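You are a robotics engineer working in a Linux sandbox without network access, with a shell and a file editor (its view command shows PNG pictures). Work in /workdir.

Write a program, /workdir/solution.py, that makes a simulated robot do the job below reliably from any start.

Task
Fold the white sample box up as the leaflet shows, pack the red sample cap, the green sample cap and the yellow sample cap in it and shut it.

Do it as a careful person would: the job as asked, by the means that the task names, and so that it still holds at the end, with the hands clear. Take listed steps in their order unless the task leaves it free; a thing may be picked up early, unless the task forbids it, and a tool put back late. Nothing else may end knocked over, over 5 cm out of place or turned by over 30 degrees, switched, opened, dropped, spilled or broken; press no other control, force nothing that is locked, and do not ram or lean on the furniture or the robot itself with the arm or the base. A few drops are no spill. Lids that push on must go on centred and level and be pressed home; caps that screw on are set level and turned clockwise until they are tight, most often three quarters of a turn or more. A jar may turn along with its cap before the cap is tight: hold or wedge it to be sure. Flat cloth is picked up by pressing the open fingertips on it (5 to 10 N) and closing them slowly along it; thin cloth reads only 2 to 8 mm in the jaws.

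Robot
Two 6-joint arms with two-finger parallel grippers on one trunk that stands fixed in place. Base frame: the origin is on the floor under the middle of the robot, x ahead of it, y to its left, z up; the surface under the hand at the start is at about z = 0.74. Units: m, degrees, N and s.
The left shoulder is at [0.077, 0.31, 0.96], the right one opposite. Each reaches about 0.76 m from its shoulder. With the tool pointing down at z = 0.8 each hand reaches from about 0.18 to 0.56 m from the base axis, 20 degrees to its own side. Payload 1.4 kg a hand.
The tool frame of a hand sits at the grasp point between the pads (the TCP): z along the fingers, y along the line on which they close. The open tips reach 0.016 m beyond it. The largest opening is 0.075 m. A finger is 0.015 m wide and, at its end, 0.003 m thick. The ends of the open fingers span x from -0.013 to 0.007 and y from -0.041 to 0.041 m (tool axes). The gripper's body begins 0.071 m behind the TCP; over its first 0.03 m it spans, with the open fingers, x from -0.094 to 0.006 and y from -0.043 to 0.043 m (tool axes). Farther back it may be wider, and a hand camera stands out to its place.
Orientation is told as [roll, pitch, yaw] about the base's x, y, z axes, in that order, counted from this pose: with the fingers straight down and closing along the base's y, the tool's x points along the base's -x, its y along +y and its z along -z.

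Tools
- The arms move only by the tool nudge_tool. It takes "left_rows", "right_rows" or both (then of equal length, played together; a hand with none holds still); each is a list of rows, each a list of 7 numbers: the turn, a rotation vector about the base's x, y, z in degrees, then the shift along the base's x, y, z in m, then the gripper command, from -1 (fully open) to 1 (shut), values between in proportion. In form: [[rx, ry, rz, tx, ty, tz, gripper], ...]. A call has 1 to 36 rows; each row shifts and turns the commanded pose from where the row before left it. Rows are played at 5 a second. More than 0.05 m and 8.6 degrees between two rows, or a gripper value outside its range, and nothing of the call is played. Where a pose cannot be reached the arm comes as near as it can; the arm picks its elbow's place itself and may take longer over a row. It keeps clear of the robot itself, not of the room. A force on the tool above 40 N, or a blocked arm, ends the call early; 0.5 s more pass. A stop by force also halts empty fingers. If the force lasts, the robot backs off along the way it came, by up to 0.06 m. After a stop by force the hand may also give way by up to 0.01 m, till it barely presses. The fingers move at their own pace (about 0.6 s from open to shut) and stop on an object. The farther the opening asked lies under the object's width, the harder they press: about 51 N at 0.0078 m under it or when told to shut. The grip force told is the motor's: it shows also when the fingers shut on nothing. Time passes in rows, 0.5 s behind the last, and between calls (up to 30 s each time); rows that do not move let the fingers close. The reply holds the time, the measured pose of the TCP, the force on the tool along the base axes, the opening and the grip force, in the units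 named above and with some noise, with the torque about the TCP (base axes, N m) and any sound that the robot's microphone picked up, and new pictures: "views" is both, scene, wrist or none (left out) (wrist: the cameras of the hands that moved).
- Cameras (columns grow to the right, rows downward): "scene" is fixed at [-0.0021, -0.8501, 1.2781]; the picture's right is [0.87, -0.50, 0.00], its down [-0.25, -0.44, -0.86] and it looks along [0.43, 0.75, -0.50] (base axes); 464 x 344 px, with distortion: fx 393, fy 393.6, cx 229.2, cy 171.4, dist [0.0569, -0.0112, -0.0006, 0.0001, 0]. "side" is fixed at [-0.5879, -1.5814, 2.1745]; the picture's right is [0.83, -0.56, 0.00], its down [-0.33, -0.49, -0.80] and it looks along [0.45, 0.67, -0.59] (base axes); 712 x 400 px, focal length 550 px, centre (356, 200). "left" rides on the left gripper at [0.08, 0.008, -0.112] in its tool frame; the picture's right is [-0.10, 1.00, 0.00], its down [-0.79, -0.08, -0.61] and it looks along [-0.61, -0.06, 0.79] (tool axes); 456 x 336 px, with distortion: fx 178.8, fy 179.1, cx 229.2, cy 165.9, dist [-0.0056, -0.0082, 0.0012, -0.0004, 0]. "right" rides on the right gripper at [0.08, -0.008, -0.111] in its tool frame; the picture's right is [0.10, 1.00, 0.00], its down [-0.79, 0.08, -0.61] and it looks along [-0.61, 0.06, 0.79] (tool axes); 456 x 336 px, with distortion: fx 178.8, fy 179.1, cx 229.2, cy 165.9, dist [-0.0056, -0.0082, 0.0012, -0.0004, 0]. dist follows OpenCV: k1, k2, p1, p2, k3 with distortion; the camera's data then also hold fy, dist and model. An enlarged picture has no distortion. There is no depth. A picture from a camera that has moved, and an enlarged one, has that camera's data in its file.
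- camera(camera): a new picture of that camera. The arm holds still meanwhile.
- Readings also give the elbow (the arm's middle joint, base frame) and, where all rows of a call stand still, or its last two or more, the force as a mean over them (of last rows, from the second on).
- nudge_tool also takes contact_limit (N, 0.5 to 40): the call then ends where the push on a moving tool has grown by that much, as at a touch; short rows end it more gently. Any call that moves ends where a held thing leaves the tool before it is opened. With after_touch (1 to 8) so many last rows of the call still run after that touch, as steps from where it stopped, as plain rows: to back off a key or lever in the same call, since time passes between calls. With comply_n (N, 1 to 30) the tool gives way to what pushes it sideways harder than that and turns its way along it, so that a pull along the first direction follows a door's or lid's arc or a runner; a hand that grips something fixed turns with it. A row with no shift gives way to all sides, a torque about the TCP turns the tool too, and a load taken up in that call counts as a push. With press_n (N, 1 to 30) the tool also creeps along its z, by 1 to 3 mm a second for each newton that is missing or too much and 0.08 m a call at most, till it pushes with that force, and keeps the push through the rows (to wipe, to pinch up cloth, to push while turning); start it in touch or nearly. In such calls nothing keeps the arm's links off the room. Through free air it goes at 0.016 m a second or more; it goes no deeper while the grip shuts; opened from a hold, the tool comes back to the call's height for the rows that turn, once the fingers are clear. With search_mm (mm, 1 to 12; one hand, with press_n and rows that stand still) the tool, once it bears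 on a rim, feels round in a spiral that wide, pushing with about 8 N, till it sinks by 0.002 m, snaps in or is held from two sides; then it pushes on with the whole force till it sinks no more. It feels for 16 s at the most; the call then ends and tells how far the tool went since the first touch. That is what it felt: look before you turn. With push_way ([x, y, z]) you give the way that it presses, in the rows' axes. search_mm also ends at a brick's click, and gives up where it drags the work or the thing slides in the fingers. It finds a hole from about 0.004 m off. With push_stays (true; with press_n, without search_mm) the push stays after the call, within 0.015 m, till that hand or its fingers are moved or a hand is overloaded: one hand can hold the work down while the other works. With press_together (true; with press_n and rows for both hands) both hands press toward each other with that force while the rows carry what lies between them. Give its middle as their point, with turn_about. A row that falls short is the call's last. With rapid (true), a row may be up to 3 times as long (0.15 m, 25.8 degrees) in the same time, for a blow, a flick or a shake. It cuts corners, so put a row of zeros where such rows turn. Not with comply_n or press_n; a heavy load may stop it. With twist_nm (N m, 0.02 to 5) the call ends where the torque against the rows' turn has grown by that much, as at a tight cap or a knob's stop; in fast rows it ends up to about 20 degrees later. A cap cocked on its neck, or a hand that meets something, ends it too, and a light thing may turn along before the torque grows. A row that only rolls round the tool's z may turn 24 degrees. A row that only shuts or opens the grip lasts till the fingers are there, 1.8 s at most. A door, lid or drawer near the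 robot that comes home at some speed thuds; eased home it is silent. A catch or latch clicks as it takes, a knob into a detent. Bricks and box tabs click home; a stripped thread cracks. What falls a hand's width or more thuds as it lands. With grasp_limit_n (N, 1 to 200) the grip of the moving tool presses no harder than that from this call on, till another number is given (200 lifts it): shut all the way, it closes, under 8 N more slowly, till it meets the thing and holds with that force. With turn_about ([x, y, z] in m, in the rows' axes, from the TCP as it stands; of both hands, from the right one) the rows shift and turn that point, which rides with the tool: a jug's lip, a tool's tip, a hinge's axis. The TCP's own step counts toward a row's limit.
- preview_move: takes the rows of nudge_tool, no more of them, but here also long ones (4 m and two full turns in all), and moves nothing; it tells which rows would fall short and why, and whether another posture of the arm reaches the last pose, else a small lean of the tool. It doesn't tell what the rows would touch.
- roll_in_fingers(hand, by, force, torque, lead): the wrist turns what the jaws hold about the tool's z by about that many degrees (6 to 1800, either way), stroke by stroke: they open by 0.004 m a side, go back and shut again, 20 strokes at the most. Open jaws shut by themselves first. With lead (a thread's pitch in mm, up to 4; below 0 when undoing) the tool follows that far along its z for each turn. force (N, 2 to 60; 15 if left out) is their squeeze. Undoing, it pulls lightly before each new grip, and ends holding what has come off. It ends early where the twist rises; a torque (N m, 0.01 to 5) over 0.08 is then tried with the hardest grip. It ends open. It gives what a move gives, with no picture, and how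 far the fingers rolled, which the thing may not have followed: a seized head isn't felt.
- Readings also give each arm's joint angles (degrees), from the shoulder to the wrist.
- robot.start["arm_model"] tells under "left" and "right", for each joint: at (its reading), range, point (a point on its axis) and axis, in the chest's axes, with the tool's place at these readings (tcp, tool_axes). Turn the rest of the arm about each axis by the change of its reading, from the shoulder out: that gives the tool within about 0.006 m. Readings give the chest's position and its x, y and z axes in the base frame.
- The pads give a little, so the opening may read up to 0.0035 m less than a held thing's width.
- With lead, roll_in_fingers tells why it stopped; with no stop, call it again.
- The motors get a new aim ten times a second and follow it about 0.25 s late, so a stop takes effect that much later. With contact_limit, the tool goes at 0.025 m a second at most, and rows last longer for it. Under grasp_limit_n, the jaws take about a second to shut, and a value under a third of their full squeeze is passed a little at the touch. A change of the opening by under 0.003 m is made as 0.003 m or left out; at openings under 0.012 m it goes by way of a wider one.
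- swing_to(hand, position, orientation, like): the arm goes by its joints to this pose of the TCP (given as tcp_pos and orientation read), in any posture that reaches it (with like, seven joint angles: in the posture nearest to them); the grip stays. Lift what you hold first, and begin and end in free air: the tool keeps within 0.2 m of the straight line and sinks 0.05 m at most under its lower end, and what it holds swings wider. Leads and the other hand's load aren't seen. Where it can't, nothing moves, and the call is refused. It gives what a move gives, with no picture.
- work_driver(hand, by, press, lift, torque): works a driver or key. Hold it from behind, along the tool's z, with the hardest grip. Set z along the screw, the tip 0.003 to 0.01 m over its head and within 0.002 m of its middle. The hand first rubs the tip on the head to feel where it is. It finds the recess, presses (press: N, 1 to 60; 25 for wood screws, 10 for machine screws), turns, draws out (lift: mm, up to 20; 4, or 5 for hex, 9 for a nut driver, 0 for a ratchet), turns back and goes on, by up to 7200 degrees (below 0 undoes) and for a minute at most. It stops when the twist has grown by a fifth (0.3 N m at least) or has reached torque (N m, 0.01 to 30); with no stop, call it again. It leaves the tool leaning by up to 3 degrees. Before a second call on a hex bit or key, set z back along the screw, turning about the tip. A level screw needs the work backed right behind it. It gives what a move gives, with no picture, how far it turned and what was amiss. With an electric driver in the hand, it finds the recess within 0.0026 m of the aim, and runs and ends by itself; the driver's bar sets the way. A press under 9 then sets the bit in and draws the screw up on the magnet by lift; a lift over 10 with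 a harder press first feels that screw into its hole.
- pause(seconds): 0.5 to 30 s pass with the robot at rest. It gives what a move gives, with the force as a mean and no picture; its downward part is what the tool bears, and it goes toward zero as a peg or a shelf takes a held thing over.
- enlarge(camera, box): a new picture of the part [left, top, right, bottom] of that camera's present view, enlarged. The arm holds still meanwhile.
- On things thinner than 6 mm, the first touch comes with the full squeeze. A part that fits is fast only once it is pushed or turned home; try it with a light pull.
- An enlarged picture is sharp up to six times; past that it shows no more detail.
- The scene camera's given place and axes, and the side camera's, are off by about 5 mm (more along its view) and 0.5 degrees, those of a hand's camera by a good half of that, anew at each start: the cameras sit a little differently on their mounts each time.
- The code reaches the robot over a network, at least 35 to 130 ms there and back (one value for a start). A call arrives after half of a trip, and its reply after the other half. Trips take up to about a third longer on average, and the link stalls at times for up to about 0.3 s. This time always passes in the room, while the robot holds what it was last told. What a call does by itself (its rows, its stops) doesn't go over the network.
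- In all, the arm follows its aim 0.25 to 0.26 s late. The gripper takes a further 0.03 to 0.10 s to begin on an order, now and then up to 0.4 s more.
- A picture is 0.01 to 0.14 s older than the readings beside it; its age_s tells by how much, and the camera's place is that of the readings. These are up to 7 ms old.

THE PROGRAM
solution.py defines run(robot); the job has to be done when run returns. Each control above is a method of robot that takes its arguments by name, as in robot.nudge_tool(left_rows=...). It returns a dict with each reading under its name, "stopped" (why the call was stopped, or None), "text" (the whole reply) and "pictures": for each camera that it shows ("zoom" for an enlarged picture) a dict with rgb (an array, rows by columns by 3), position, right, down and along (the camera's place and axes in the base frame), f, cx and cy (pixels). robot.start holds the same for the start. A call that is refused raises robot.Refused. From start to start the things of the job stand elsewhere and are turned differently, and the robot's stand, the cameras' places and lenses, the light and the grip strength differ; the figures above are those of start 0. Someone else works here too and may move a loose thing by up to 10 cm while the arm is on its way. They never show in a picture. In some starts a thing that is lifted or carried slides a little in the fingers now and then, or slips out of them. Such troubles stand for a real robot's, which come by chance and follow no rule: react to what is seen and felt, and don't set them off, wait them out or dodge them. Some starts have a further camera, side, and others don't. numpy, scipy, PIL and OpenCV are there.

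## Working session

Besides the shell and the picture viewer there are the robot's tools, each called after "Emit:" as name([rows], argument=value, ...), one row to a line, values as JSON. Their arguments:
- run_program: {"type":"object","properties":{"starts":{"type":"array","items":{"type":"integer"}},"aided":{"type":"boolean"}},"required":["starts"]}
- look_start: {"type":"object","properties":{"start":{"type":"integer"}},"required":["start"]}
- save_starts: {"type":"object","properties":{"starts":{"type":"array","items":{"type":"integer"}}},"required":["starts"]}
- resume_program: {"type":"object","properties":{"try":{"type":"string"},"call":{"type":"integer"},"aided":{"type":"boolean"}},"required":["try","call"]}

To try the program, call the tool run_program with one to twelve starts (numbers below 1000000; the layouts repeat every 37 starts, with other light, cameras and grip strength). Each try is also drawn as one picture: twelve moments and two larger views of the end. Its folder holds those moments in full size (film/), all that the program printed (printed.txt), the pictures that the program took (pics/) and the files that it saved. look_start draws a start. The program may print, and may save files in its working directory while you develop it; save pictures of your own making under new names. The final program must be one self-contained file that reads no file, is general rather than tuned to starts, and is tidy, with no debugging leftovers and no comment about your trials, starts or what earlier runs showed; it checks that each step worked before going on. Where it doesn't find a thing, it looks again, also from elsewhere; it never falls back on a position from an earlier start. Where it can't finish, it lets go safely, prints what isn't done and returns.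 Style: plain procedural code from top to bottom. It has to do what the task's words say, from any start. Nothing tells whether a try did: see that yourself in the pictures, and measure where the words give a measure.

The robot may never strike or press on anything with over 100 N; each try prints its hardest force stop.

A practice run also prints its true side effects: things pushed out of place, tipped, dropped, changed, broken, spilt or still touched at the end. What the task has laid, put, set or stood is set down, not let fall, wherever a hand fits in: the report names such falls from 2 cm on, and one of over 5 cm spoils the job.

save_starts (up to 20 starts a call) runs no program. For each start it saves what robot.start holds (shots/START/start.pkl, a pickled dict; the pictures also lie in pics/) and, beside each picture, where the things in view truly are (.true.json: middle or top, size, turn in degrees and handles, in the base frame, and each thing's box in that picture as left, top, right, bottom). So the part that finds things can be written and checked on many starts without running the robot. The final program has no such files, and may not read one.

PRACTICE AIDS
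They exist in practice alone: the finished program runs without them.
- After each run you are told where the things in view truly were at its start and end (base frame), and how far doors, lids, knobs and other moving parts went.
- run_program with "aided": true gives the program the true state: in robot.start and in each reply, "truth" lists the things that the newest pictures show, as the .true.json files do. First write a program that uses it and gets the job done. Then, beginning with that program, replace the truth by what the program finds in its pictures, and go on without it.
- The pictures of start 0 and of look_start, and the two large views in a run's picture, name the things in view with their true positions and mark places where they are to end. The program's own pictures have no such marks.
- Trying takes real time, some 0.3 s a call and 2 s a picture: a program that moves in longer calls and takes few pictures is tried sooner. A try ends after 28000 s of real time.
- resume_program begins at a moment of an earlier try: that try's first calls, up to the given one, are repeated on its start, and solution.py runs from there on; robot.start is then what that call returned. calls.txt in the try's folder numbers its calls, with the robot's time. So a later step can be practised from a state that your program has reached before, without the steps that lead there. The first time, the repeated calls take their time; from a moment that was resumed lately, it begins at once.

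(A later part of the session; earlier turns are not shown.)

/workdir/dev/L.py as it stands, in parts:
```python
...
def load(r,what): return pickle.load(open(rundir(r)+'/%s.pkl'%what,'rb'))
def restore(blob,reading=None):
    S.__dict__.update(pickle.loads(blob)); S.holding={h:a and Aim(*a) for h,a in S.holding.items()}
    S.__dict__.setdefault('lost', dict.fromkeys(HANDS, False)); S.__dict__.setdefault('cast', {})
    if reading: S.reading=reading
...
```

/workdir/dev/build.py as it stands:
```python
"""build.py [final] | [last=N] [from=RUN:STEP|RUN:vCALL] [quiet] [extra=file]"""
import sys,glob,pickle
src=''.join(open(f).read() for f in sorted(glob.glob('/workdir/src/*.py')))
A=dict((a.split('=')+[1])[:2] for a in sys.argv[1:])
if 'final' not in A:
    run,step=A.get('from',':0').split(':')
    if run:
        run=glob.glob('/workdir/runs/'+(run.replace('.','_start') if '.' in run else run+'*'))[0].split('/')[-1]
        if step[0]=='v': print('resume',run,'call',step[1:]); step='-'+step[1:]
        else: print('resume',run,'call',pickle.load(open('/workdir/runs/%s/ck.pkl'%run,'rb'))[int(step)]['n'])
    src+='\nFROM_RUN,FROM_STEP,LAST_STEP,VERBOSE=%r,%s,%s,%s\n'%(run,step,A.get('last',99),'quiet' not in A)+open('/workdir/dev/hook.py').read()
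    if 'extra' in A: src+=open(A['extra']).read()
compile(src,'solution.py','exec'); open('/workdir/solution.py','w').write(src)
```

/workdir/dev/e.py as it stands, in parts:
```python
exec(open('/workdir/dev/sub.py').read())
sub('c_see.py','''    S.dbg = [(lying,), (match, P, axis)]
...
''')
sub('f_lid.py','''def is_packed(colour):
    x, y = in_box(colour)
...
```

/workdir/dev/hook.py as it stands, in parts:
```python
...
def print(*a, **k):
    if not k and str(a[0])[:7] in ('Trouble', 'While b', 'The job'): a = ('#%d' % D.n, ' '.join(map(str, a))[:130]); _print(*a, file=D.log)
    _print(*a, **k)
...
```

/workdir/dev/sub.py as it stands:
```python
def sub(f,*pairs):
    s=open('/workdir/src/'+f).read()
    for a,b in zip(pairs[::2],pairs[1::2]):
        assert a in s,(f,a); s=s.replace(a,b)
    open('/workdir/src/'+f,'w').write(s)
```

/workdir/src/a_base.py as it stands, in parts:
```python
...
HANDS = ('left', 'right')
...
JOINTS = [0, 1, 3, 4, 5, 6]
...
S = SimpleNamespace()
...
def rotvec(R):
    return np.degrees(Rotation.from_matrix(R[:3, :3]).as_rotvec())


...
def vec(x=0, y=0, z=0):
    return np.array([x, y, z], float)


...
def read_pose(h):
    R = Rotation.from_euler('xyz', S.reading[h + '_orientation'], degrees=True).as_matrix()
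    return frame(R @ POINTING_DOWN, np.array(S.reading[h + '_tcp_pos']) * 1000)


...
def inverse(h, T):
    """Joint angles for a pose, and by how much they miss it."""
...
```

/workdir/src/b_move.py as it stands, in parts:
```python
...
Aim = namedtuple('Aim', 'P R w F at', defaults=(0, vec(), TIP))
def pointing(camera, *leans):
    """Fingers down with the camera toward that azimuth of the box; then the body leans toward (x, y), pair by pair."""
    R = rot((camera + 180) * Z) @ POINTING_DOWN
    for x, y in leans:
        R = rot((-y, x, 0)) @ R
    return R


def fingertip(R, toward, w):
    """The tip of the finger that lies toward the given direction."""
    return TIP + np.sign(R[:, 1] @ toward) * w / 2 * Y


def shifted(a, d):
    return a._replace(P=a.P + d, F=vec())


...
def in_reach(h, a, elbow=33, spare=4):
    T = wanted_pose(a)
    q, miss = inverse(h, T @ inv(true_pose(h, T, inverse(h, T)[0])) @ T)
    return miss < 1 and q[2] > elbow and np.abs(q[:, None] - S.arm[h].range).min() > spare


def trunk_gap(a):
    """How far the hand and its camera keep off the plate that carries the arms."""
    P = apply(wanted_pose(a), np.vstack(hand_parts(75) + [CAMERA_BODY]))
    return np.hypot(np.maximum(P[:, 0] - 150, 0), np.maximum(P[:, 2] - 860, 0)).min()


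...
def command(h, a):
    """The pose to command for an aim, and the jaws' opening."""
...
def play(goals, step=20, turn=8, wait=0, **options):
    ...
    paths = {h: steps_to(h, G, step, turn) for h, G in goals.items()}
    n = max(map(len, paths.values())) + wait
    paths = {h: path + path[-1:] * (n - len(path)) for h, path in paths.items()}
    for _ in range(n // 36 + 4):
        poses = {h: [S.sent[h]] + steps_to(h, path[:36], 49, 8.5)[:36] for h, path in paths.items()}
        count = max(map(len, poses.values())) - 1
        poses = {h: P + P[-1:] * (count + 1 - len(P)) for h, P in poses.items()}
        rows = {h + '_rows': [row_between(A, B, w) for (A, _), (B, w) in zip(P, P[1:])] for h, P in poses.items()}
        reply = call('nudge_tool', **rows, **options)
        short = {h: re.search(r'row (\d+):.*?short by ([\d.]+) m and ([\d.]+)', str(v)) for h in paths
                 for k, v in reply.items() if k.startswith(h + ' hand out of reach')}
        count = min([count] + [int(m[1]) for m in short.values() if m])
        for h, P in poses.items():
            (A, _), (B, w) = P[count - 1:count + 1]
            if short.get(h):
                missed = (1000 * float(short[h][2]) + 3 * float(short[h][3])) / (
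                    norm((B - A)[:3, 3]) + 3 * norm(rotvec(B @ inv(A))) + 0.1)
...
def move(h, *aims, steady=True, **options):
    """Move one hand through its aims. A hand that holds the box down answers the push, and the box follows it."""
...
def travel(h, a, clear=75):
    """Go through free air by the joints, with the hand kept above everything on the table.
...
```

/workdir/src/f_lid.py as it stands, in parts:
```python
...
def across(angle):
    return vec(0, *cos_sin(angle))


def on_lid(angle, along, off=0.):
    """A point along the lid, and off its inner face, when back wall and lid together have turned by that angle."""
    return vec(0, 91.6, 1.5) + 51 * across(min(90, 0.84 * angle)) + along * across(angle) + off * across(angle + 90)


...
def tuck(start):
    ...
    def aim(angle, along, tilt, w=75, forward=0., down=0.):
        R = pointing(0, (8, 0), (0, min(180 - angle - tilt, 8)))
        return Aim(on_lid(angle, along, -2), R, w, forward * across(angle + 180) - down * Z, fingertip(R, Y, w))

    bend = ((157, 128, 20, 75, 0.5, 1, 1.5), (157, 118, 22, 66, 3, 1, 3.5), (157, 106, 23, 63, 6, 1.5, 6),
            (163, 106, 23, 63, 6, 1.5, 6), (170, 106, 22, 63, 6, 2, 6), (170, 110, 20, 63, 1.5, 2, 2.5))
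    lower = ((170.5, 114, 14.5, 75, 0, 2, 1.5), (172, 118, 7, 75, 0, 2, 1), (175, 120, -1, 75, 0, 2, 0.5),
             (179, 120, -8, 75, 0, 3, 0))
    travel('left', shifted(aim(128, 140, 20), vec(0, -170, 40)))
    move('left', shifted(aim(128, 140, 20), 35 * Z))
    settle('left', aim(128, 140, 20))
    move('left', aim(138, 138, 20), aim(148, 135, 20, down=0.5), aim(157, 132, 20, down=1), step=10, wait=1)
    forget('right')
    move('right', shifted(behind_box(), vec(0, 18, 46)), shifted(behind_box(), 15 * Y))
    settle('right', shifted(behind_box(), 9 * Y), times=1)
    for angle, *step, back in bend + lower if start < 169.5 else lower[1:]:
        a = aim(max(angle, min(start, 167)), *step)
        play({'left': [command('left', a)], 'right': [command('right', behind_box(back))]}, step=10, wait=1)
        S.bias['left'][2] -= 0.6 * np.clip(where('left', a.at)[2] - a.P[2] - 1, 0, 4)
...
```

```bash
cd /workdir; cat > /tmp/a.py <<'E'
exec(open('/workdir/dev/L.py').read())
import collections
rows=load('161.347','rows')
for n,name,st,kw,r,est,ang,sent in rows:
    if n in (747,748,749): print(n,{k:v for k,v in r.items() if not k.startswith('right') and not k.startswith('chest')})
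    if n==747: print(np.round(kw['left_rows'],3))
keys=collections.Counter()
for d in glob.glob('runs/161_*')+glob.glob('runs/155_*'):
    rows=pickle.load(open(d+'/rows.pkl','rb'))
    for i,(n,name,st,kw,r,est,ang,sent) in enumerate(rows):
        keys.update(r.keys())
        if st.endswith('shut_lid/tuck/settle') and not rows[i-1][2].endswith('settle'):
            S.reading=r; T=read_pose('left'); C=rows[i+1][7]['left'][0]
            print(d[5:],n,est[:2].round(0),r['left_joint angles'],(T-C)[:3,3].round(0),rotvec(T@inv(C)).round(1))
print(keys)
E
python3 /tmp/a.py
```

```text
747 {'stopped': None, 'clock': 1199.1, 'left_tcp_pos': [0.4375, -0.0575, 0.9693], 'left_orientation': [-6.9, -20.5, 3.8], 'left_contact_force': [-1.5, 2.2, -0.3], 'left_ft_torque': [-0.16, -0.11, 0.0], 'left_gripper_width': 0.0749, 'left_grasp_force': 0.0, 'left_joint angles': [43.3, 55.9, 0.0, 24.2, 80.7, 99.9, 44.1], 'left_elbow': [0.2341, 0.1361, 1.1079], "left joints allow a turn about the tool's z of": [0.0, -70.0], 'stops so far': 1}
[[-0.767 -0.53  -0.038 -0.    -0.019 -0.001 -1.   ]
 [-0.767 -0.53  -0.038 -0.    -0.019 -0.001 -1.   ]
 [-0.767 -0.53  -0.038 -0.    -0.019 -0.001 -1.   ]
 [-0.767 -0.53  -0.038 -0.    -0.019 -0.001 -1.   ]
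 [-0.767 -0.53  -0.038 -0.    -0.019 -0.001 -1.   ]
 [-0.767 -0.53  -0.038 -0.    -0.019 -0.001 -1.   ]
 [-0.767 -0.53  -0.038 -0.    -0.019 -0.001 -1.   ]
 [-0.767 -0.53  -0.038 -0.    -0.019 -0.001 -1.   ]
 [-0.767 -0.53  -0.038 -0.    -0.019 -0.001 -1.   ]]
748 {'stopped': None, 'clock': 1200.6, 'left_tcp_pos': [0.4389, -0.0596, 0.9301], 'left_orientation': [-4.1, -17.9, 2.9], 'left_contact_force': [0.1, 0.5, 0.3], 'left_ft_torque': [-0.14, -0.13, 0.03], 'left_gripper_width': 0.0749, 'left_grasp_force': 0.1, 'left_joint angles': [43.3, 60.1, 0.0, 24.9, 79.5, 99.9, 44.3], 'left_elbow': [0.241, 0.1289, 1.0919], "left joints allow a turn about the tool's z of": [0.0, -70.0], 'stops so far': 1}
749 {'stopped': None, 'clock': 1202.2, 'left_tcp_pos': [0.4536, -0.0715, 0.9238], 'left_orientation': [-6.4, -20.3, 3.5], 'left_contact_force': [-0.8, 1.4, -0.9], 'left_mean force': [-0.94, 1.05, -1.08], 'left_ft_torque': [-0.09, -0.09, -0.02], 'left_gripper_width': 0.0749, 'left_grasp_force': 0.1, 'left_joint angles': [43.2, 63.2, 0.0, 20.9, 77.1, 100.1, 43.9], 'left_elbow': [0.2458, 0.1249, 1.0789], "left joints allow a turn about the tool's z of": [0.0, -70.0], 'stops so far': 1}
161_start384 787 [401. -58.] [43.8, 57.2, 0.0, 30.1, 81.4, 99.6, 44.2] [ 11. -11.   0.] [-2.8 -2.5  0.1]
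161_start384 791 [401. -58.] [40.1, 58.8, 0.0, 41.5, 82.2, 98.0, 40.5] [-1. -2. -0.] [-0.5 -0.3 -0.1]
161_start320 704 [388.  22.] [37.8, 39.9, 0.0, 63.1, 76.9, 100.6, 36.9] [-2. -3. -2.] [-0.3  0.2  0.2]
161_start320 708 [388.  22.] [31.7, 33.9, 0.0, 86.2, 56.5, 96.8, 30.5] [-3. -4.  1.] [-0.2  0.1  0. ]
161_start309 733 [411.  16.] [36.3, 47.1, 0.0, 48.9, 80.8, 100.2, 34.2] [-5.  2.  2.] [ 0.   0.1 -0. ]
161_start309 737 [411.  16.] [30.7, 41.5, 0.0, 73.5, 59.6, 96.1, 29.0] [-4.  1.  3.] [0.5 0.5 0.3]
161_start322 636 [393.  20.] [37.3, 40.4, 0.0, 62.2, 72.1, 98.3, 36.4] [-2.  2. -5.] [0.2 0.4 0.2]
161_start322 640 [393.  20.] [31.7, 34.7, 0.0, 84.7, 51.8, 94.1, 30.6] [-2.  0. -2.] [ 0.2 -0.   0.2]
161_start324 703 [382. -61.] [44.8, 52.2, 0.0, 39.4, 83.8, 101.2, 44.4] [0. 3. 2.] [-0.8 -0.1  0. ]
161_start324 707 [382. -61.] [41.4, 50.8, 0.0, 58.0, 72.1, 98.6, 40.6] [-1.  1. -1.] [-0.9 -0.3  0.2]
161_start347 748 [404. -58.] [43.3, 60.1, 0.0, 24.9, 79.5, 99.9, 44.3] [ 27. -22.   1.] [-5.2 -5.6 -0. ]
161_start347 799 [402. -58.] [43.3, 58.9, 0.0, 27.2, 80.5, 99.6, 43.9] [ 19. -15.  -0.] [-3.8 -3.9  0. ]
161_start347 849 [404. -57.] [43.1, 59.4, 0.0, 26.6, 80.2, 99.7, 43.7] [ 21. -17.  -2.] [-4.1 -4.3 -0.1]
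161_start347 900 [403. -60.] [43.5, 61.2, 0.0, 23.8, 78.8, 99.9, 43.5] [ 30. -25.  -3.] [-5.5 -6.1 -0.2]
161_start312 694 [412.  22.] [36.9, 46.7, 0.0, 50.6, 83.8, 100.1, 31.7] [ 0. -0.  2.] [-0.3 -0.  -0. ]
161_start312 698 [412.  22.] [31.6, 39.6, 0.0, 78.2, 60.8, 96.1, 26.6] [ 0. -2.  1.] [ 0.1  0.1 -0.1]
161_start312 720 [412.  30.] [36.3, 44.7, 0.0, 54.2, 81.7, 100.2, 30.5] [ 1. -1.  1.] [-0.4 -0.3 -0.1]
161_start312 723 [412.  30.] [30.7, 39.1, 0.0, 79.5, 60.4, 96.2, 25.3] [ 1. -1. -3.] [ 0.4  0.3 -0.2]
161_start312 745 [412.  40.] [35.5, 42.8, 0.0, 57.4, 80.4, 100.1, 30.0] [-1. -2.  2.] [-0.4 -0.1 -0.2]
161_start312 749 [412.  40.] [29.5, 37.8, 0.0, 81.8, 59.2, 96.3, 24.8] [-1. -2. -2.] [ 0.3  0.1 -0. ]
161_start361 716 [383. -59.] [44.8, 52.2, 0.0, 40.5, 82.6, 100.5, 45.2] [-0. -1. -2.] [-1.3 -0.3  0.2]
161_start361 720 [383. -59.] [41.1, 51.7, 0.0, 55.3, 74.2, 98.4, 41.1] [-1. -5. -1.] [-1.3 -0.4  0.3]
155_start206 697 [400.  23.] [36.8, 43.9, 0.0, 55.1, 76.0, 100.4, 29.9] [ 1.  4. -1.] [ 0.6 -0.2  0.2]
155_start206 701 [400.  23.] [31.4, 37.3, 0.0, 80.1, 54.3, 95.7, 24.7] [0. 3. 3.] [ 0.4 -0.6  0.4]
155_start230 644 [386. -20.] [39.9, 47.4, 0.0, 49.2, 87.3, 101.6, 41.5] [-2.  1.  1.] [-0.7 -0.6 -0.3]
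155_start230 648 [386. -20.] [35.3, 41.5, 0.0, 75.0, 66.6, 97.8, 37.6] [-1. -2.  1.] [-0.1 -0.   0.1]
155_start232 675 [405.   1.] [37.4, 48.0, 0.0, 48.9, 84.2, 97.9, 41.4] [2. 3. 0.] [-0.  -0.1  0.3]
155_start232 679 [405.   1.] [32.9, 39.6, 0.0, 78.1, 60.5, 94.0, 36.7] [ 0.  0. -1.] [0.1 0.  0.1]
155_start229 706 [389.  23.] [37.0, 38.3, 0.0, 64.6, 73.7, 99.4, 32.1] [ 1.  4. -1.] [-2.1 -0.1  0.2]
155_start229 710 [389.  23.] [32.4, 34.6, 0.0, 85.3, 55.2, 97.0, 27.7] [2. 3. 2.] [-2.2 -0.3  0.3]
155_start224 648 [402.  24.] [36.7, 41.9, 0.0, 59.2, 76.1, 100.8, 29.2] [ 1.  2. -3.] [-1.3  0.4  0.3]
155_start224 652 [402.  24.] [32.0, 36.2, 0.0, 82.3, 56.1, 97.8, 24.4] [ 1.  0. -0.] [-1.4 -0.3  0. ]
155_start228 594 [376.  22.] [38.2, 39.1, 0.0, 64.0, 74.4, 100.7, 37.0] [ 1. -0. -2.] [ 0.2  0.7 -0.5]
155_start228 598 [376.  22.] [32.7, 32.0, 0.0, 88.8, 52.6, 96.9, 32.4] [ 2. -2.  1.] [ 0.1  0.1 -0.3]
155_start231 622 [408.  24.] [36.1, 43.6, 0.0, 56.6, 76.5, 101.1, 33.3] [-3. -2. -4.] [0.3 0.4 0.2]
155_start231 626 [408.  24.] [30.2, 36.5, 0.0, 81.8, 54.8, 96.9, 27.7] [-2. -3. -1.] [ 0.2 -0.   0.5]
155_start225 669 [401.  -6.] [39.6, 50.8, 0.0, 42.9, 87.0, 98.9, 35.0] [2. 3. 2.] [ 0.5 -0.3 -0. ]
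155_start225 673 [401.  -6.] [34.9, 40.0, 0.0, 76.6, 60.6, 94.1, 30.7] [-1.  2.  1.] [ 0.5 -0.2  0. ]
155_start226 584 [407.  23.] [36.8, 42.9, 0.0, 56.7, 74.7, 99.7, 33.7] [-3.  0. -2.] [-0.5  0.3  0.1]
155_start226 588 [407.  23.] [31.4, 37.6, 0.0, 80.0, 54.1, 96.3, 28.0] [-4. -2.  1.] [-0.6 -0.2 -0.3]
155_start233 610 [426.  18.] [35.4, 50.7, 0.0, 43.9, 84.3, 99.4, 31.3] [ 1. -1. -2.] [ 0.1 -0.1  0.1]
155_start233 614 [426.  18.] [30.2, 42.0, 0.0, 73.4, 61.1, 94.9, 26.0] [ 1. -3. -1.] [0.4 0.3 0.1]
155_start227 655 [385.  -4.] [40.9, 44.5, 0.0, 55.3, 78.6, 100.0, 39.6] [-1. -4. -5.] [0.2 0.5 0.2]
155_start227 659 [385.  -4.] [35.4, 35.4, 0.0, 83.6, 55.2, 96.3, 34.2] [-2. -6. -5.] [0.  0.3 0.2]
155_start223 678 [387.  20.] [37.6, 39.6, 0.0, 63.2, 76.5, 99.5, 37.4] [ 0. -2. -2.] [-0.1 -0.1  0.3]
155_start223 682 [387.  20.] [31.6, 33.6, 0.0, 86.6, 55.9, 95.7, 31.3] [ 1. -2.  0.] [-0.1 -0.5  0.5]
Counter({'stopped': 14215, 'clock': 12292, 'left_tcp_pos': 12292, 'left_orientation': 12292, 'left_contact_force': 12292, 'left_ft_torque': 12292, 'left_gripper_width': 12292, 'left_grasp_force': 12292, 'left_joint angles': 12292, 'left_elbow': 12292, 'right_tcp_pos': 12292, 'right_orientation': 12292, 'right_contact_force': 12292, 'right_ft_torque': 12292, 'right_gripper_width': 12292, 'right_grasp_force': 12292, 'right_joint angles': 12292, 'right_elbow': 12292, 'chest position': 12292, 'chest axes': 12292, "left joints allow a turn about the tool's z of": 7452, "right joints allow a turn about the tool's z of": 6602, 'left_mean force': 3686, 'right_mean force': 3686, 'taken': 1923, 'stops so far': 1655, 'heard': 20, 'stopped in row 7 (right hand)': 5, 'left hand out of reach, approached as far as the arm can': 2, 'stopped in row 2 (right hand)': 1})
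```

```bash
cd /workdir; cat > /tmp/a.py <<'E'
exec(open('/workdir/dev/L.py').read())
import collections
out=collections.defaultdict(list)
for d in glob.glob('runs/161_*')+glob.glob('runs/155_*')+glob.glob('runs/149_*')+glob.glob('runs/140_*'):
    rows=pickle.load(open(d+'/rows.pkl','rb'))
    for i,(n,name,st,kw,r,est,ang,sent) in enumerate(rows[:-1]):
        if name!='nudge_tool' or r['stopped']: continue
        for h in HANDS:
            if h+'_rows' not in kw: continue
            q=np.array(r[h+'_joint angles'])[JOINTS]
            S.reading=r; T=read_pose(h); C=rows[i+1][7][h][0]; e=norm((T-C)[:3,3]); F=norm(r[h+'_contact_force'])
            if q[2]<42 or abs(q[3])>83 or abs(q[5])>110 or q[4]<12 or q[4]>168:
                out[h[0]+' '+'/'.join(st.split('/')[-3:])].append((e if F<4 else -1,q[2],q[3],abs(q[5]),d[5:].replace('_start','.'),n))
for k,v in sorted(out.items()):
    a=np.array([x[:4] for x in v]); w=max(v)
    print('%-52s n=%3d runs=%2d elbow>=%2.0f j4 %3.0f..%3.0f j6<=%3.0f worst free err %2.0f (elbow %.0f j4 %.0f) %s#%d'%(k,len(v),len({x[4] for x in v}),a[:,1].min(),a[:,2].min(),a[:,2].max(),a[:,3].max(),w[0],w[1],w[2],w[4],w[5]))
E
python3 /tmp/a.py
```

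```text
l drag/hold/travel                                   n= 37 runs=30 elbow>=32 j4  50.. 69 j6<=  7 worst free err  8 (elbow 32 j4 61) 140.140#239
l fold/fold_wing/push_over                           n= 23 runs=11 elbow>=17 j4  40.. 64 j6<= 37 worst free err 37 (elbow 39 j4 47) 149.215#547
l fold/recover/back_off                              n=  2 runs= 1 elbow>=28 j4  42.. 46 j6<= 31 worst free err  4 (elbow 28 j4 46) 161.384#612
l fold_wing/push_over/settle                         n=  4 runs= 2 elbow>=31 j4  40.. 49 j6<= 29 worst free err  5 (elbow 41 j4 40) 161.347#557
l fold_wing/push_over/trace                          n= 61 runs=12 elbow>=15 j4  42.. 60 j6<= 37 worst free err 42 (elbow 29 j4 50) 161.361#564
l fold_wing/push_over/travel                         n=  3 runs= 3 elbow>=28 j4  53.. 54 j6<= 28 worst free err  4 (elbow 41 j4 53) 149.213#514
l go_to/drag                                         n=  5 runs= 1 elbow>=29 j4  45.. 58 j6<=  5 worst free err  4 (elbow 37 j4 46) 149.221#308
l go_to/drag/hold                                    n= 21 runs= 7 elbow>=38 j4  48.. 56 j6<=  9 worst free err 15 (elbow 38 j4 48) 161.312#27
l lock_front/work_tabs                               n= 13 runs= 9 elbow>=25 j4  65.. 80 j6<= 53 worst free err -1 (elbow 42 j4 72) 149.223#708
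l move_cap/bring_cap/travel                          n=  3 runs= 2 elbow>=41 j4  70.. 73 j6<=110 worst free err  2 (elbow 41 j4 73) 149.212#450
l move_cap/set_down/settle                           n=  3 runs= 1 elbow>=65 j4  56.. 67 j6<=111 worst free err  6 (elbow 70 j4 62) 140.7#468
l move_cap/take_cap/grip_cap                         n=  5 runs= 3 elbow>=28 j4  16.. 67 j6<=108 worst free err  6 (elbow 42 j4 67) 161.384#493
l move_cap/take_cap/settle                           n= 18 runs= 8 elbow>=27 j4  15.. 68 j6<=100 worst free err  9 (elbow 27 j4 25) 140.4#410
l pack/move_cap                                      n= 12 runs=11 elbow>=30 j4  55.. 79 j6<=108 worst free err  7 (elbow 31 j4 58) 149.215#497
l pack/move_cap/set_down                             n=  4 runs= 2 elbow>=39 j4  53.. 74 j6<=111 worst free err  5 (elbow 75 j4 53) 140.7#470
l pack/move_cap/take_cap                             n=  1 runs= 1 elbow>=42 j4  61.. 61 j6<=100 worst free err  2 (elbow 42 j4 61) 140.20#454
l pack/put_aside/move_cap                            n=  6 runs= 6 elbow>=26 j4  18.. 46 j6<= 50 worst free err  9 (elbow 37 j4 18) 155.230#415
l put_aside/move_cap                                 n=  3 runs= 3 elbow>=28 j4  41.. 72 j6<=  2 worst free err  6 (elbow 39 j4 41) 149.212#64
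l put_aside/move_cap/set_down                        n=  3 runs= 3 elbow>=35 j4  52.. 69 j6<= 49 worst free err  6 (elbow 38 j4 52) 161.324#71
l put_aside/move_cap/take_cap                        n= 12 runs= 5 elbow>=36 j4  12.. 64 j6<= 37 worst free err  5 (elbow 40 j4 54) 155.230#25
l recover/back_off                                   n= 10 runs= 2 elbow>=17 j4  26.. 79 j6<= 44 worst free err 20 (elbow 21 j4 77) 161.347#749
l shut_lid/steady_tray                               n=  9 runs= 4 elbow>=115 j4   4.. 17 j6<=118 worst free err 11 (elbow 120 j4 4) 149.213#645
l shut_lid/steady_tray/settle                        n= 10 runs= 6 elbow>=114 j4   5.. 19 j6<=118 worst free err  4 (elbow 120 j4 6) 149.213#640
l shut_lid/steady_tray/travel                        n=  7 runs= 5 elbow>=112 j4  10.. 27 j6<=118 worst free err  3 (elbow 121 j4 10) 149.213#633
l shut_lid/tuck                                      n= 43 runs=32 elbow>=24 j4  80.. 88 j6<= 45 worst free err 34 (elbow 24 j4 81) 161.347#747
l shut_lid/tuck/settle                               n= 31 runs=16 elbow>=24 j4  79.. 88 j6<= 45 worst free err 39 (elbow 24 j4 79) 161.347#900
l take_cap/grip_cap/settle                           n=  6 runs= 4 elbow>=29 j4  18.. 71 j6<=108 worst free err  7 (elbow 41 j4 71) 161.384#488
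l take_cap/see_cap/travel                            n= 24 runs=14 elbow>=23 j4  21.. 78 j6<=107 worst free err  7 (elbow 31 j4 73) 155.227#431
r crease_inner/crease/pinch                          n= 38 runs=17 elbow>=24 j4  72.. 85 j6<= 57 worst free err  8 (elbow 32 j4 77) 140.4#195
r fold/fold_ear                                      n=  3 runs= 3 elbow>=39 j4  65.. 68 j6<= 58 worst free err  4 (elbow 40 j4 68) 140.136#156
r fold/fold_ear/settle                               n=  4 runs= 4 elbow>=35 j4  71.. 74 j6<= 59 worst free err  4 (elbow 41 j4 71) 155.231#152
r fold/fold_ear/travel                               n=  4 runs= 4 elbow>=33 j4  72.. 77 j6<= 61 worst free err  6 (elbow 40 j4 75) 149.215#179
r fold/fold_side/push_over                           n=  3 runs= 3 elbow>=38 j4  77.. 78 j6<= 86 worst free err  4 (elbow 38 j4 78) 149.216#173
r fold_side/crease/pinch                             n= 26 runs=20 elbow>=27 j4  70.. 86 j6<= 84 worst free err  7 (elbow 30 j4 77) 155.231#95
r fold_side/push_over/travel                         n=  5 runs= 5 elbow>=30 j4  84.. 87 j6<= 86 worst free err  5 (elbow 35 j4 84) 140.141#124
r fold_wing/crease/pinch                             n=  8 runs= 7 elbow>=30 j4  73.. 82 j6<= 84 worst free err  6 (elbow 30 j4 82) 155.233#502
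r shut_lid/swing_lid/travel                          n=  5 runs= 2 elbow>=56 j4  84.. 85 j6<= 40 worst free err  3 (elbow 58 j4 84) 161.347#887
```

```bash
cd /workdir; awk '/==== step 21/{f=1} /==== step 22/{f=0} f' runs/161_start384/log.txt | grep -v CAPS| sed -E 's/rs=.* iw=[0-9()]* //; s/fold\/fold_wing\///' | cut -c1-130 | awk '/push_over/{g=1} g' | head -64 | paste - - | cut -c1-240; python3 - <<'E'
exec(open('/workdir/dev/L.py').read())
rows=load('161.384','rows')
for i,(n,name,st,kw,r,est,ang,sent) in enumerate(rows[:-1]):
    if 596<n<611 and 'left_rows' in kw:
        restore(load('161.384','ck')[21]['S']); S.reading=r; T=read_pose('left'); C=rows[i+1][7]['left'][0]
        print(n,st[-16:],np.array(r['left_joint angles'])[JOINTS],inverse('left',C)[0].round(0),(T-C)[:3,3].round(0),r['left_contact_force'])
E
```

```text
  #583 push_over/travel l [100. 208.  92.] w74 F[ 1. -2. -0.]	#585 SEE l push_over/look/glance ok 100/0.99 box 395,-15,179 (410,-14,179) rlw=12
  #586 push_over l [ 99. 207.  34.] w74 F[ 1. -3. -0.] r [  1. 292.  -2.] w0 F[ 1. -1. 23.]	  #587 push_over/settle l [ 97. 207.  17.] w74 F[1. 0. 1.] r [  1. 292.  -2.] w0 F[ 0. -0. 22.]
     lag l [-1.8  0.5 -2.4] aim [131. 208.   6.]	  #588 push_over/settle l [ 95. 209.  14.] w74 F[-0. -1.  0.] r [  1. 292.  -2.] w0 F[ 2. -1. 22.]
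     lag l [ 0.3 -1.3  0.5] aim [131. 208.   6.]	  #589 push_over l [ 93. 208.   9.] w74 F[ 1. -4.  2.] r [  1. 292.  -2.] w0 F[ 1.  0. 23.]
  #590 push_over l [ 81. 207.  10.] w75 F[ 4. -1.  2.] r [  2. 293.  -2.] w0 F[-3. -0. 23.]	  #591 push_over l [ 71. 206.  29.] w75 F[ 5. -1. -2.] r [  2. 291.  -2.] w0 F[-3. -1. 23.]
  #592 push_over/trace l [ 69. 207.  29.] w75 F[ 4.  2. -2.] r [  0. 291.  -2.] w0 F[-3.  0. 23.]	     lag l [-14.5   1.2   7. ] aim [ 92. 208.  29.]
  #593 push_over/trace l [ 57. 208.  39.] w75 F[ 5. -1.  1.] r [  1. 291.  -2.] w0 F[-2.  1. 23.]	     lag l [-12.    0.5   3.4] aim [ 82. 208.  34.]
  #594 push_over/trace l [ 37. 208.  44.] w75 F[ 5. -1. -0.] r [  3. 291.  -3.] w0 F[-3.  1. 23.]	     lag l [ 5.4 -1.1  0.7] aim [ 77. 208.  36.]
  #595 push_over/trace l [ 30. 209.  43.] w75 F[ 4. -1.  2.] r [  1. 291.  -3.] w0 F[-3.  1. 22.]	     lag l [ 2.3 -1.6  0.6] aim [ 69. 208.  34.]
  #596 push_over/trace l [ 25. 210.  40.] w75 F[ 6. -3.  3.] r [ -0. 291.  -2.] w0 F[-3.  2. 22.]	     lag l [-1.  -2.4 -1. ] aim [ 62. 208.  30.]
  #597 push_over/trace l [ 17. 210.  33.] w75 F[4. 1. 4.] r [  1. 292.  -2.] w0 F[-1. -0. 22.]	     lag l [ 2.4 -2.5  0.4] aim [ 56. 208.  24.]
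  #598 push_over/trace l [ 15. 210.  28.] w75 F[2. 0. 3.] r [  1. 291.  -2.] w0 F[-1.  0. 21.]	     lag l [ 0.5 -2.5 -1.4] aim [ 52. 208.  17.]
  #599 push_over l [ 13. 212.  19.] w74 F[ 2. -1.  4.] r [  1. 292.  -2.] w0 F[-2. -1. 23.]	  #601 push_over l [ 67. 205.  93.] w74 F[ 0.  2. -0.] r [  1. 291.  -2.] w0 F[-0. -1. 23.]
#603 SEE l inspect/look/glance ok 153/0.98 box 396,-19,180 (411,-14,179) rlw=90	  #604 push_over/travel l [ 60. 207.  91.] w74 F[ 1. -0.  0.]
#606 SEE l push_over/look/glance ok 150/0.97 box 398,-18,180 (411,-14,179) rlw=90	  #607 push_over l [ 58. 208.  64.] w74 F[ 0.  1. -0.] r [  5. 291.  -2.] w0 F[ 1. -0. 21.]
  #608 push_over/settle l [ 56. 207.  41.] w74 F[-0. -0. -1.] r [  5. 291.  -2.] w0 F[ 0. -0. 22.]	     lag l [-3.2  1.3  0.6] aim [ 89. 208.  33.]
  #609 push_over/settle l [ 52. 210.  44.] w74 F[-2.  3. -0.] r [  4. 291.  -2.] w0 F[ 1. -0. 22.]	     lag l [ 0.1 -1.7 -2. ] aim [ 89. 208.  33.]
  #610 push_over/trace l [  6. 212.  56.] w74 F[ 0. -0.  0.] r [  7. 289.  -2.] w0 F[-4.  1. 23.]	     lag l [37.7 -7.3 -7.2] aim [ 77. 208.  36.]
#610 Trouble before a wing is up: the left hand is held up	  #611 fold/recover/back_off l [  5. 212.  56.] w74 F[ 0.  1. -0.]
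  #612 fold/recover/back_off l [  5. 212.  86.] w74 F[ 1.  0. -1.]	  #613 fold/recover/back_off r [  3. 289.   3.] w0 F[ 1. -1.  2.]
  #614 fold/recover/back_off r [  6. 289. 100.] w0 F[ 0. -1. -0.]	  #615 fold/recover/overlook/travel l [ 130. -346.  204.] w74 F[-0.  0. -0.]
  #618 fold/recover/overlook/travel r [126.  64. 204.] w75 F[-1.  1.  0.]	  #621 fold/recover/overlook/travel r [122. 364. 204.] w75 F[0. 0. 0.]
  #624 fold/recover/overlook/travel l [ 128. -150.  205.] w74 F[ 0. -1. -1.]	#617 SEE l fold/recover/find_box ok 216/0.93 box 395,-15,179 (411,-14,179) rlw=91?
#620 SEE r fold/recover/find_box ok 480/0.95 box 394,-16,179 (411,-14,179) rlw=92	#623 SEE r fold/recover/find_box ok 405/0.88 box 394,-16,179 (411,-14,179) rlw=92
#626 SEE l fold/recover/find_box ok 402/0.91 box 395,-15,179 (411,-14,179) rlw=92	21@548 a wing is up x2: box 395,-15,179 (411,-14,179) rlw=92
597 /push_over/trace [ 61.3  75.7  27.5  45.7  90.2 -31.1] [ 60.  77.  27.  44.  94. -32.] [-23. -12.  10.] [-3.6, -1.0, 3.8]
598 /push_over/trace [ 61.2  75.8  28.6  44.2  90.4 -31.2] [ 60.  78.  29.  44.  93. -32.] [-15. -17.  19.] [-1.8, -0.3, 3.3]
599 d_wing/push_over [ 61.1  78.9  24.4  45.3  90.5 -31.6] [ 61.  81.  26.  48.  91. -32.] [  4. -25.  33.] [-1.9, 0.9, 3.9]
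601 d_wing/push_over [ 65.5  69.1  26.1  57.3  91.4 -27.6] [ 66.  68.  27.  57.  92. -27.] [-1.  2. -5.] [-0.4, -1.6, -0.2]
604 push_over/travel [ 64.8  68.6  28.1  54.   91.2 -27.8] [ 65.  68.  29.  53.  91. -28.] [-2. -0.  2.] [-0.5, 0.1, 0.5]
607 d_wing/push_over [ 64.5  71.8  27.4  52.7  91.3 -28.1] [ 64.  72.  28.  52.  91. -28.] [-3. -0.  0.] [-0.1, -0.9, -0.4]
608 push_over/settle [ 64.3  72.7  30.8  48.7  91.3 -28.3] [ 64.  72.  31.  48.  91. -29.] [-3.  1. -1.] [0.5, 0.2, -0.9]
609 push_over/settle [ 64.2  72.5  30.8  47.9  91.3 -28.6] [ 64.  73.  31.  47.  91. -29.] [-3. -1.  2.] [1.7, -3.0, -0.4]
610 /push_over/trace [ 61.4  72.4  30.9  42.   94.5 -30.8] [ 61.  72.  31.  41.  95. -31.] [-4. -0.  0.] [-0.2, 0.2, 0.2]
```

```bash
cd /workdir; python3 - <<'E'
exec(open('/workdir/dev/sub.py').read())
sub('f_lid.py','''        R = pointing(0, (8, 0), (0, min(180 - angle - tilt, 8)))
        return Aim(on_lid(angle, along, -2), R, w, forward * across(angle + 180) - down * Z, fingertip(R, Y, w))
''','''        for lean in range(8, 33, 3):
            R = pointing(0, (lean, 0), (0, min(180 - angle - tilt, 8)))
            a = Aim(on_lid(angle, along, -2), R, w, forward * across(angle + 180) - down * Z, fingertip(R, Y, w))
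            if in_reach('left', a, 46, 6):
                break
        return a
''','''    travel('left', shifted(aim(128, 140, 20), vec(0, -170, 40)))
    move('left', shifted(aim(128, 140, 20), 35 * Z))
''','''    travel('left', shifted(aim(120, 168, 20), vec(0, -170, 5)))
    move('left', aim(120, 168, 20))
''')
E
cat > /tmp/a.py <<'E'
exec(open('/workdir/dev/L.py').read())
def aim(angle, along, tilt, w=75, forward=0., down=0.):
        for lean in range(8, 33, 3):
            R = pointing(0, (lean, 0), (0, min(180 - angle - tilt, 8)))
            a = Aim(on_lid(angle, along, -2), R, w, forward * across(angle + 180) - down * Z, fingertip(R, Y, w))
            if in_reach('left', a, 46, 6):
                break
        return a,lean
for run in ('161.347','161.384','161.324','161.309','155.233','161.322'):
  ck=load(run,'ck'); restore(ck[27]['S']); rows=load(run,'rows'); S.estimate=[r for r in rows if r[2].endswith('tuck/settle')][0][5]; S.bias['left']=np.zeros(6)
  out=[]
  for p in ((120,168,20),(128,140,20),(138,138,20),(148,135,20),(157,132,20),(157,106,23),(179,120,-8),(160,130,12)):
    a,lean=aim(*p); q=inverse('left',command('left',a)[0])[0]; out.append('%d:%.0f/%.0f'%(lean,q[2],q[3]))
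  print(run,S.estimate[:2].round(0),*out,'trunk',trunk_gap(shifted(aim(120,168,20)[0],vec(0,-170,5))).round(0),trunk_gap(aim(128,140,20)[0]).round(0))
E
python3 /tmp/a.py
```

```text
161.347 [404. -58.] 26:46/74 20:46/73 14:47/75 11:52/71 8:63/62 8:61/60 8:61/61 8:55/69 trunk 178.0 164.0
161.384 [401. -58.] 26:47/73 20:47/73 14:48/74 8:47/76 8:63/62 8:62/60 8:62/60 8:56/68 trunk 179.0 164.0
161.324 [382. -61.] 23:47/79 17:47/78 11:49/79 8:54/75 8:69/62 8:68/59 8:68/60 8:63/68 trunk 176.0 159.0
161.309 [411.  16.] 14:48/81 8:46/82 8:57/74 8:65/68 8:75/58 8:75/55 8:76/54 8:71/62 trunk 223.0 203.0
155.233 [426.  18.] 17:54/77 11:52/78 8:56/77 8:64/70 8:74/60 8:74/57 8:75/56 8:70/64 trunk 221.0 203.0
161.322 [393.  20.] 11:56/77 8:61/73 8:69/67 8:76/61 8:85/51 8:85/48 8:86/47 8:82/55 trunk 221.0 191.0
```

```bash
cd /workdir; python3 dev/build.py from=161.347:27 quiet
```

```text
resume 161_start347 call 695
```

Emit:
resume_program(try="161_start347", call=695, aided=true)

```text
start 347: the program ran to its end; ended at 1242 s after 79 calls; force stops 0; side effects: none; picture: runs/162_start347/film.png
truly, at the start (base frame, m): white sample box middle [0.401, -0.303, 0.741], turned 148.0 degrees; red sample cap middle [0.294, 0.035, 0.753], turned 8.0 degrees; white sample box inside top [0.4, -0.304, 0.743], turned 148.0 degrees; green sample cap middle [0.428, 0.095, 0.753], turned -134.0 degrees; yellow sample cap middle [0.552, 0.027, 0.753], turned -62.0 degrees; white paste jar middle [0.285, 0.365, 0.759], turned -90.0 degrees; white sample box right side middle [0.305, -0.244, 0.741], turned to 0.0 degrees (shut 90.0, open 0.0); white sample box back wall middle [0.34, -0.402, 0.741], turned to -0.0 degrees (shut 90.0, open 0.0); white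 sample box right back ear middle [0.244, -0.343, 0.741], turned to 0.0 degrees (shut 90.0, open 0.0); white sample box front wall middle [0.462, -0.203, 0.741], turned to -0.0 degrees (shut 90.0, open 0.0); white sample box right front ear middle [0.367, -0.144, 0.741], turned to -0.0 degrees (shut 90.0, open 0.0); white sample box left side middle [0.497, -0.361, 0.741], turned to 0.0 degrees (shut 90.0, open 0.0); purple paste jar middle [0.285, 0.195, 0.759], turned -90.0 degrees; white sample box left back ear middle [0.435, -0.461, 0.741], turned to 0.0 degrees (shut 90.0, open 0.0); white sample box wall top middle [0.478, -0.178, 0.741], turned to -0.0 degrees (shut 90.0, open 0.0); white sample box lid middle [0.281, -0.498, 0.741], turned to 0.0 degrees (shut 90.0, open 0.0)
truly, at the end (base frame, m): white sample box middle [0.419, -0.044, 0.741], turned -180.0 degrees; red sample cap middle [0.419, -0.087, 0.756], turned 3.0 degrees; white sample box inside top [0.419, -0.046, 0.743], turned -180.0 degrees; green sample cap middle [0.38, -0.023, 0.756], turned -97.0 degrees; yellow sample cap middle [0.455, -0.024, 0.756], turned 29.0 degrees; white sample box wall top middle [0.419, 0.044, 0.793], turned to 82.0 degrees (shut 90.0, open 0.0); white sample box right front ear middle [0.362, 0.044, 0.767], turned to 89.6 degrees (shut 90.0, open 0.0); white sample box right lid wing middle [0.339, -0.049, 0.771], turned to 96.1 degrees (shut 90.0, open 0.0); white sample box right side middle [0.333, -0.045, 0.767], turned to 90.4 degrees (shut 90.0, open 0.0); white sample box lid middle [0.419, -0.052, 0.791], turned to 93.2 degrees (shut 90.0, open 0.0); white sample box lid flap middle [0.419, 0.036, 0.769], turned to 86.5 degrees (shut 90.0, open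 0.0); white sample box inner wall middle [0.419, 0.04, 0.768], turned to 97.1 degrees (shut 90.0, open 0.0); white sample box front wall middle [0.419, 0.047, 0.767], turned to 89.5 degrees (shut 90.0, open 0.0); white sample box left front ear middle [0.476, 0.044, 0.767], turned to 89.6 degrees (shut 90.0, open 0.0); white sample box right back ear middle [0.361, -0.133, 0.767], turned to 89.8 degrees (shut 90.0, open 0.0); white sample box left lid wing middle [0.497, -0.048, 0.771], turned to 100.4 degrees (shut 90.0, open 0.0)
truly, parts that move: white sample box right side turns from 90 (shut) to 0 (open) degrees: 0 at the start, 0 to 161.1 on the way, 90.4 at the end; white sample box back wall turns from 90 (shut) to 0 (open) degrees: -0 at the start, -2.1 to 90.6 on the way, 87.6 at the end; white sample box right back ear turns from 90 (shut) to 0 (open) degrees: 0 at the start, -78.9 to 172 on the way, 89.8 at the end; white sample box front wall turns from 90 (shut) to 0 (open) degrees: -0 at the start, -0.6 to 90.7 on the way, 89.5 at the end; white sample box right front ear turns from 90 (shut) to 0 (open) degrees: -0 at the start, -78.9 to 172 on the way, 89.6 at the end; white sample box left side turns from 90 (shut) to 0 (open) degrees: 0 at the start, 0 to 160.8 on the way, 90.3 at the end; white sample box left back ear turns from 90 (shut) to 0 (open) degrees: 0 at the start, -77.8 to 160.9 on the way, 89.5 at the end; white sample box wall top turns from 90 (shut) to 0 (open) degrees: -0 at the start, -0 to 97.9 on the way, 82 at the end
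The box is folded, packed and shut.
calls 774 clock 1241.8
```

```bash
cd /workdir; cp /tmp/solution_159.py solution.py; awk '/==== step 27/{f=1} f' runs/161_start312/log.txt | grep -v "CAPS\|lag" | sed -E 's/rs=.* iw=[0-9()]* //; s/shut_lid\///' | cut -c1-125 | awk '/leave_tray/{g=1} g' | grep -v "settle\|travel" | head -44; for s in 312 320 324 361; do awk '/==== step 17/{f=1} /==== step 18/{f=0} f' runs/161_start$s/log.txt | grep -E "^  #" | awk '{print $2}' | sed -E 's/move_cap\///' | uniq | awk -F/ '{printf "%s/%s ", $2,$NF}' | cut -c1-300; echo; done
```

```text
  #691 leave_tray l [   0. -143.   78.] w0 F[-0. -1.  0.]
  #693 tuck l [  1. -30. 205.] w75 F[ 3. -2. -2.]
  #696 tuck l [  2. -67. 103.] w75 F[-1.  0.  0.]
  #697 tuck r [  1. 112.  44.] w0 F[1. 0. 0.]
  #699 tuck l [  1. -62. 104.] w75 F[ 1. -1.  1.] r [-0. 91. 46.] w0 F[0. 0. 0.]
  #700 tuck l [  1. -49.  99.] w66 F[ 0. -3.  2.] r [-1. 88. 47.] w0 F[0. 2. 0.]
  #701 tuck l [  1. -40.  92.] w64 F[ 0. -5.  3.] r [-1. 88. 47.] w0 F[-1.  6.  1.]
  #702 tuck l [  1. -43.  78.] w64 F[-1. -5.  3.] r [-1. 88. 47.] w0 F[0. 6. 2.]
  #703 tuck l [  1. -44.  68.] w64 F[ 1. -5.  4.] r [-1. 88. 47.] w0 F[0. 5. 2.]
  #704 tuck l [  1. -45.  68.] w64 F[ 1. -2.  2.] r [-1. 89. 47.] w0 F[-0.  1.  0.]
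  #705 tuck l [ -1. -53.  69.] w75 F[0. 1. 2.] r [-1. 90. 45.] w0 F[-1.  0.  1.]
  #706 tuck l [ -1. -56.  72.] w75 F[ 3. -1.  3.] r [-1. 91. 45.] w0 F[ 0. -1. -1.]
  #707 tuck l [ -1. -55.  75.] w75 F[ 2. -0.  5.] r [-0. 93. 44.] w0 F[ 0. -0. -1.]
  #708 tuck l [ -2. -55.  75.] w75 F[2. 1. 9.] r [ 0. 94. 43.] w0 F[0. 0. 1.]
  #709 tuck r [  1. 164.  59.] w0 F[-1. -1. -2.]
  #711 tuck l [ -2. -54.  76.] w75 F[ 1. -1.  3.]
  #712 tuck l [  -1. -176.  145.] w75 F[-1.  1.  0.]
#716 SEE l is_shut/see_lid ok 351/0.94 box 412,30,177 (397,25,177) bw=86 l=83 lf=88(92) rlw=101 llw=96
  #719 tuck l [  2. -32. 203.] w75 F[ 2. -2. -1.]
  #721 tuck l [  2. -68. 101.] w75 F[0. 2. 0.]
  #722 tuck r [  1. 112.  46.] w0 F[-1. -0. -0.]
  #724 tuck l [  2. -70.  72.] w75 F[ 1. -0. -0.] r [ 0. 91. 47.] w0 F[-1. -0. -1.]
  #725 tuck l [  1. -53.  74.] w66 F[ 0. -2.  1.] r [-0. 85. 49.] w0 F[-1.  2. -0.]
  #726 tuck l [  2. -48.  71.] w64 F[ 1. -7.  3.] r [ 0. 84. 51.] w0 F[1. 5. 1.]
  #727 tuck l [  2. -48.  71.] w64 F[-1. -7.  3.] r [ 0. 84. 51.] w0 F[1. 4. 0.]
  #728 tuck l [  2. -47.  67.] w64 F[ 0. -5.  5.] r [ 0. 84. 51.] w0 F[1. 4. 1.]
  #729 tuck l [  2. -48.  67.] w64 F[-0. -1.  4.] r [-0. 86. 51.] w0 F[1. 0. 1.]
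  #730 tuck l [ -0. -55.  68.] w75 F[0. 0. 0.] r [-0. 89. 47.] w0 F[1. 0. 1.]
  #731 tuck l [ -1. -57.  71.] w75 F[-1. -0.  2.] r [-1. 90. 47.] w0 F[0. 1. 0.]
  #732 tuck l [ -1. -57.  74.] w75 F[1. 1. 4.] r [-1. 92. 45.] w0 F[ 0. -1.  0.]
  #733 tuck l [ -1. -56.  74.] w75 F[1. 1. 9.] r [-1. 94. 44.] w0 F[-0.  0.  0.]
  #734 tuck r [  1. 166.  59.] w0 F[ 1. -0. -1.]
  #736 tuck l [ -0. -56.  75.] w75 F[0. 0. 3.]
  #737 tuck l [  -2. -176.  146.] w75 F[ 1.  1. -0.]
#741 SEE l is_shut/see_lid ok 351/0.94 box 412,40,178 (398,35,177) bw=86 l=84 lf=88(92) rlw=101 llw=96
#744 REACH tuck left hand out of reach, approached as far as the a row 9 (row 9: joint 4 at its end (1 is at the shoulder); s
  #744 tuck l [  0. -39. 205.] w75 F[-0.  0.  0.]
  #747 tuck l [  1. -69. 101.] w75 F[-0. -0. -0.]
  #748 tuck r [  0. 111.  46.] w0 F[-0. -0.  1.]
  #750 tuck l [  2. -66.  75.] w75 F[-0. -2.  7.] r [-1. 93. 46.] w0 F[0. 1. 1.]
  #751 tuck l [  2. -66.  76.] w75 F[ 0. -0.  4.] r [-1. 94. 46.] w0 F[-0.  1. -0.]
  #752 tuck l [  2. -65.  77.] w75 F[ 1. -1. 10.] r [-1. 95. 45.] w0 F[ 1. -0.  0.]
  #753 tuck r [ -1. 165.  61.] w0 F[ 0. -0. -0.]
  #755 tuck l [  1. -66.  63.] w75 F[-1. -0. -1.]
put_aside/travel /SWING put_aside/settle put_aside/grip_cap put_aside/move_cap put_aside/travel /SWING put_aside/settle put_aside/set_down take_cap/travel take_cap/settle take_cap/grip_cap move_cap/move_cap bring_cap/travel set_down/settle set_down/set_down 

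put_aside/travel put_aside/settle put_aside/grip_cap put_aside/move_cap put_aside/travel put_aside/settle put_aside/set_down take_cap/travel take_cap/settle take_cap/grip_cap move_cap/move_cap bring_cap/travel set_down/settle set_down/set_down 

put_aside/travel put_aside/settle put_aside/grip_cap put_aside/move_cap put_aside/travel put_aside/settle put_aside/set_down take_cap/travel take_cap/settle take_cap/grip_cap move_cap/move_cap bring_cap/travel set_down/settle set_down/set_down 

put_aside/travel put_aside/settle put_aside/grip_cap put_aside/move_cap put_aside/travel put_aside/settle put_aside/set_down take_cap/travel take_cap/settle take_cap/grip_cap move_cap/move_cap bring_cap/travel set_down/settle set_down/set_down 
```

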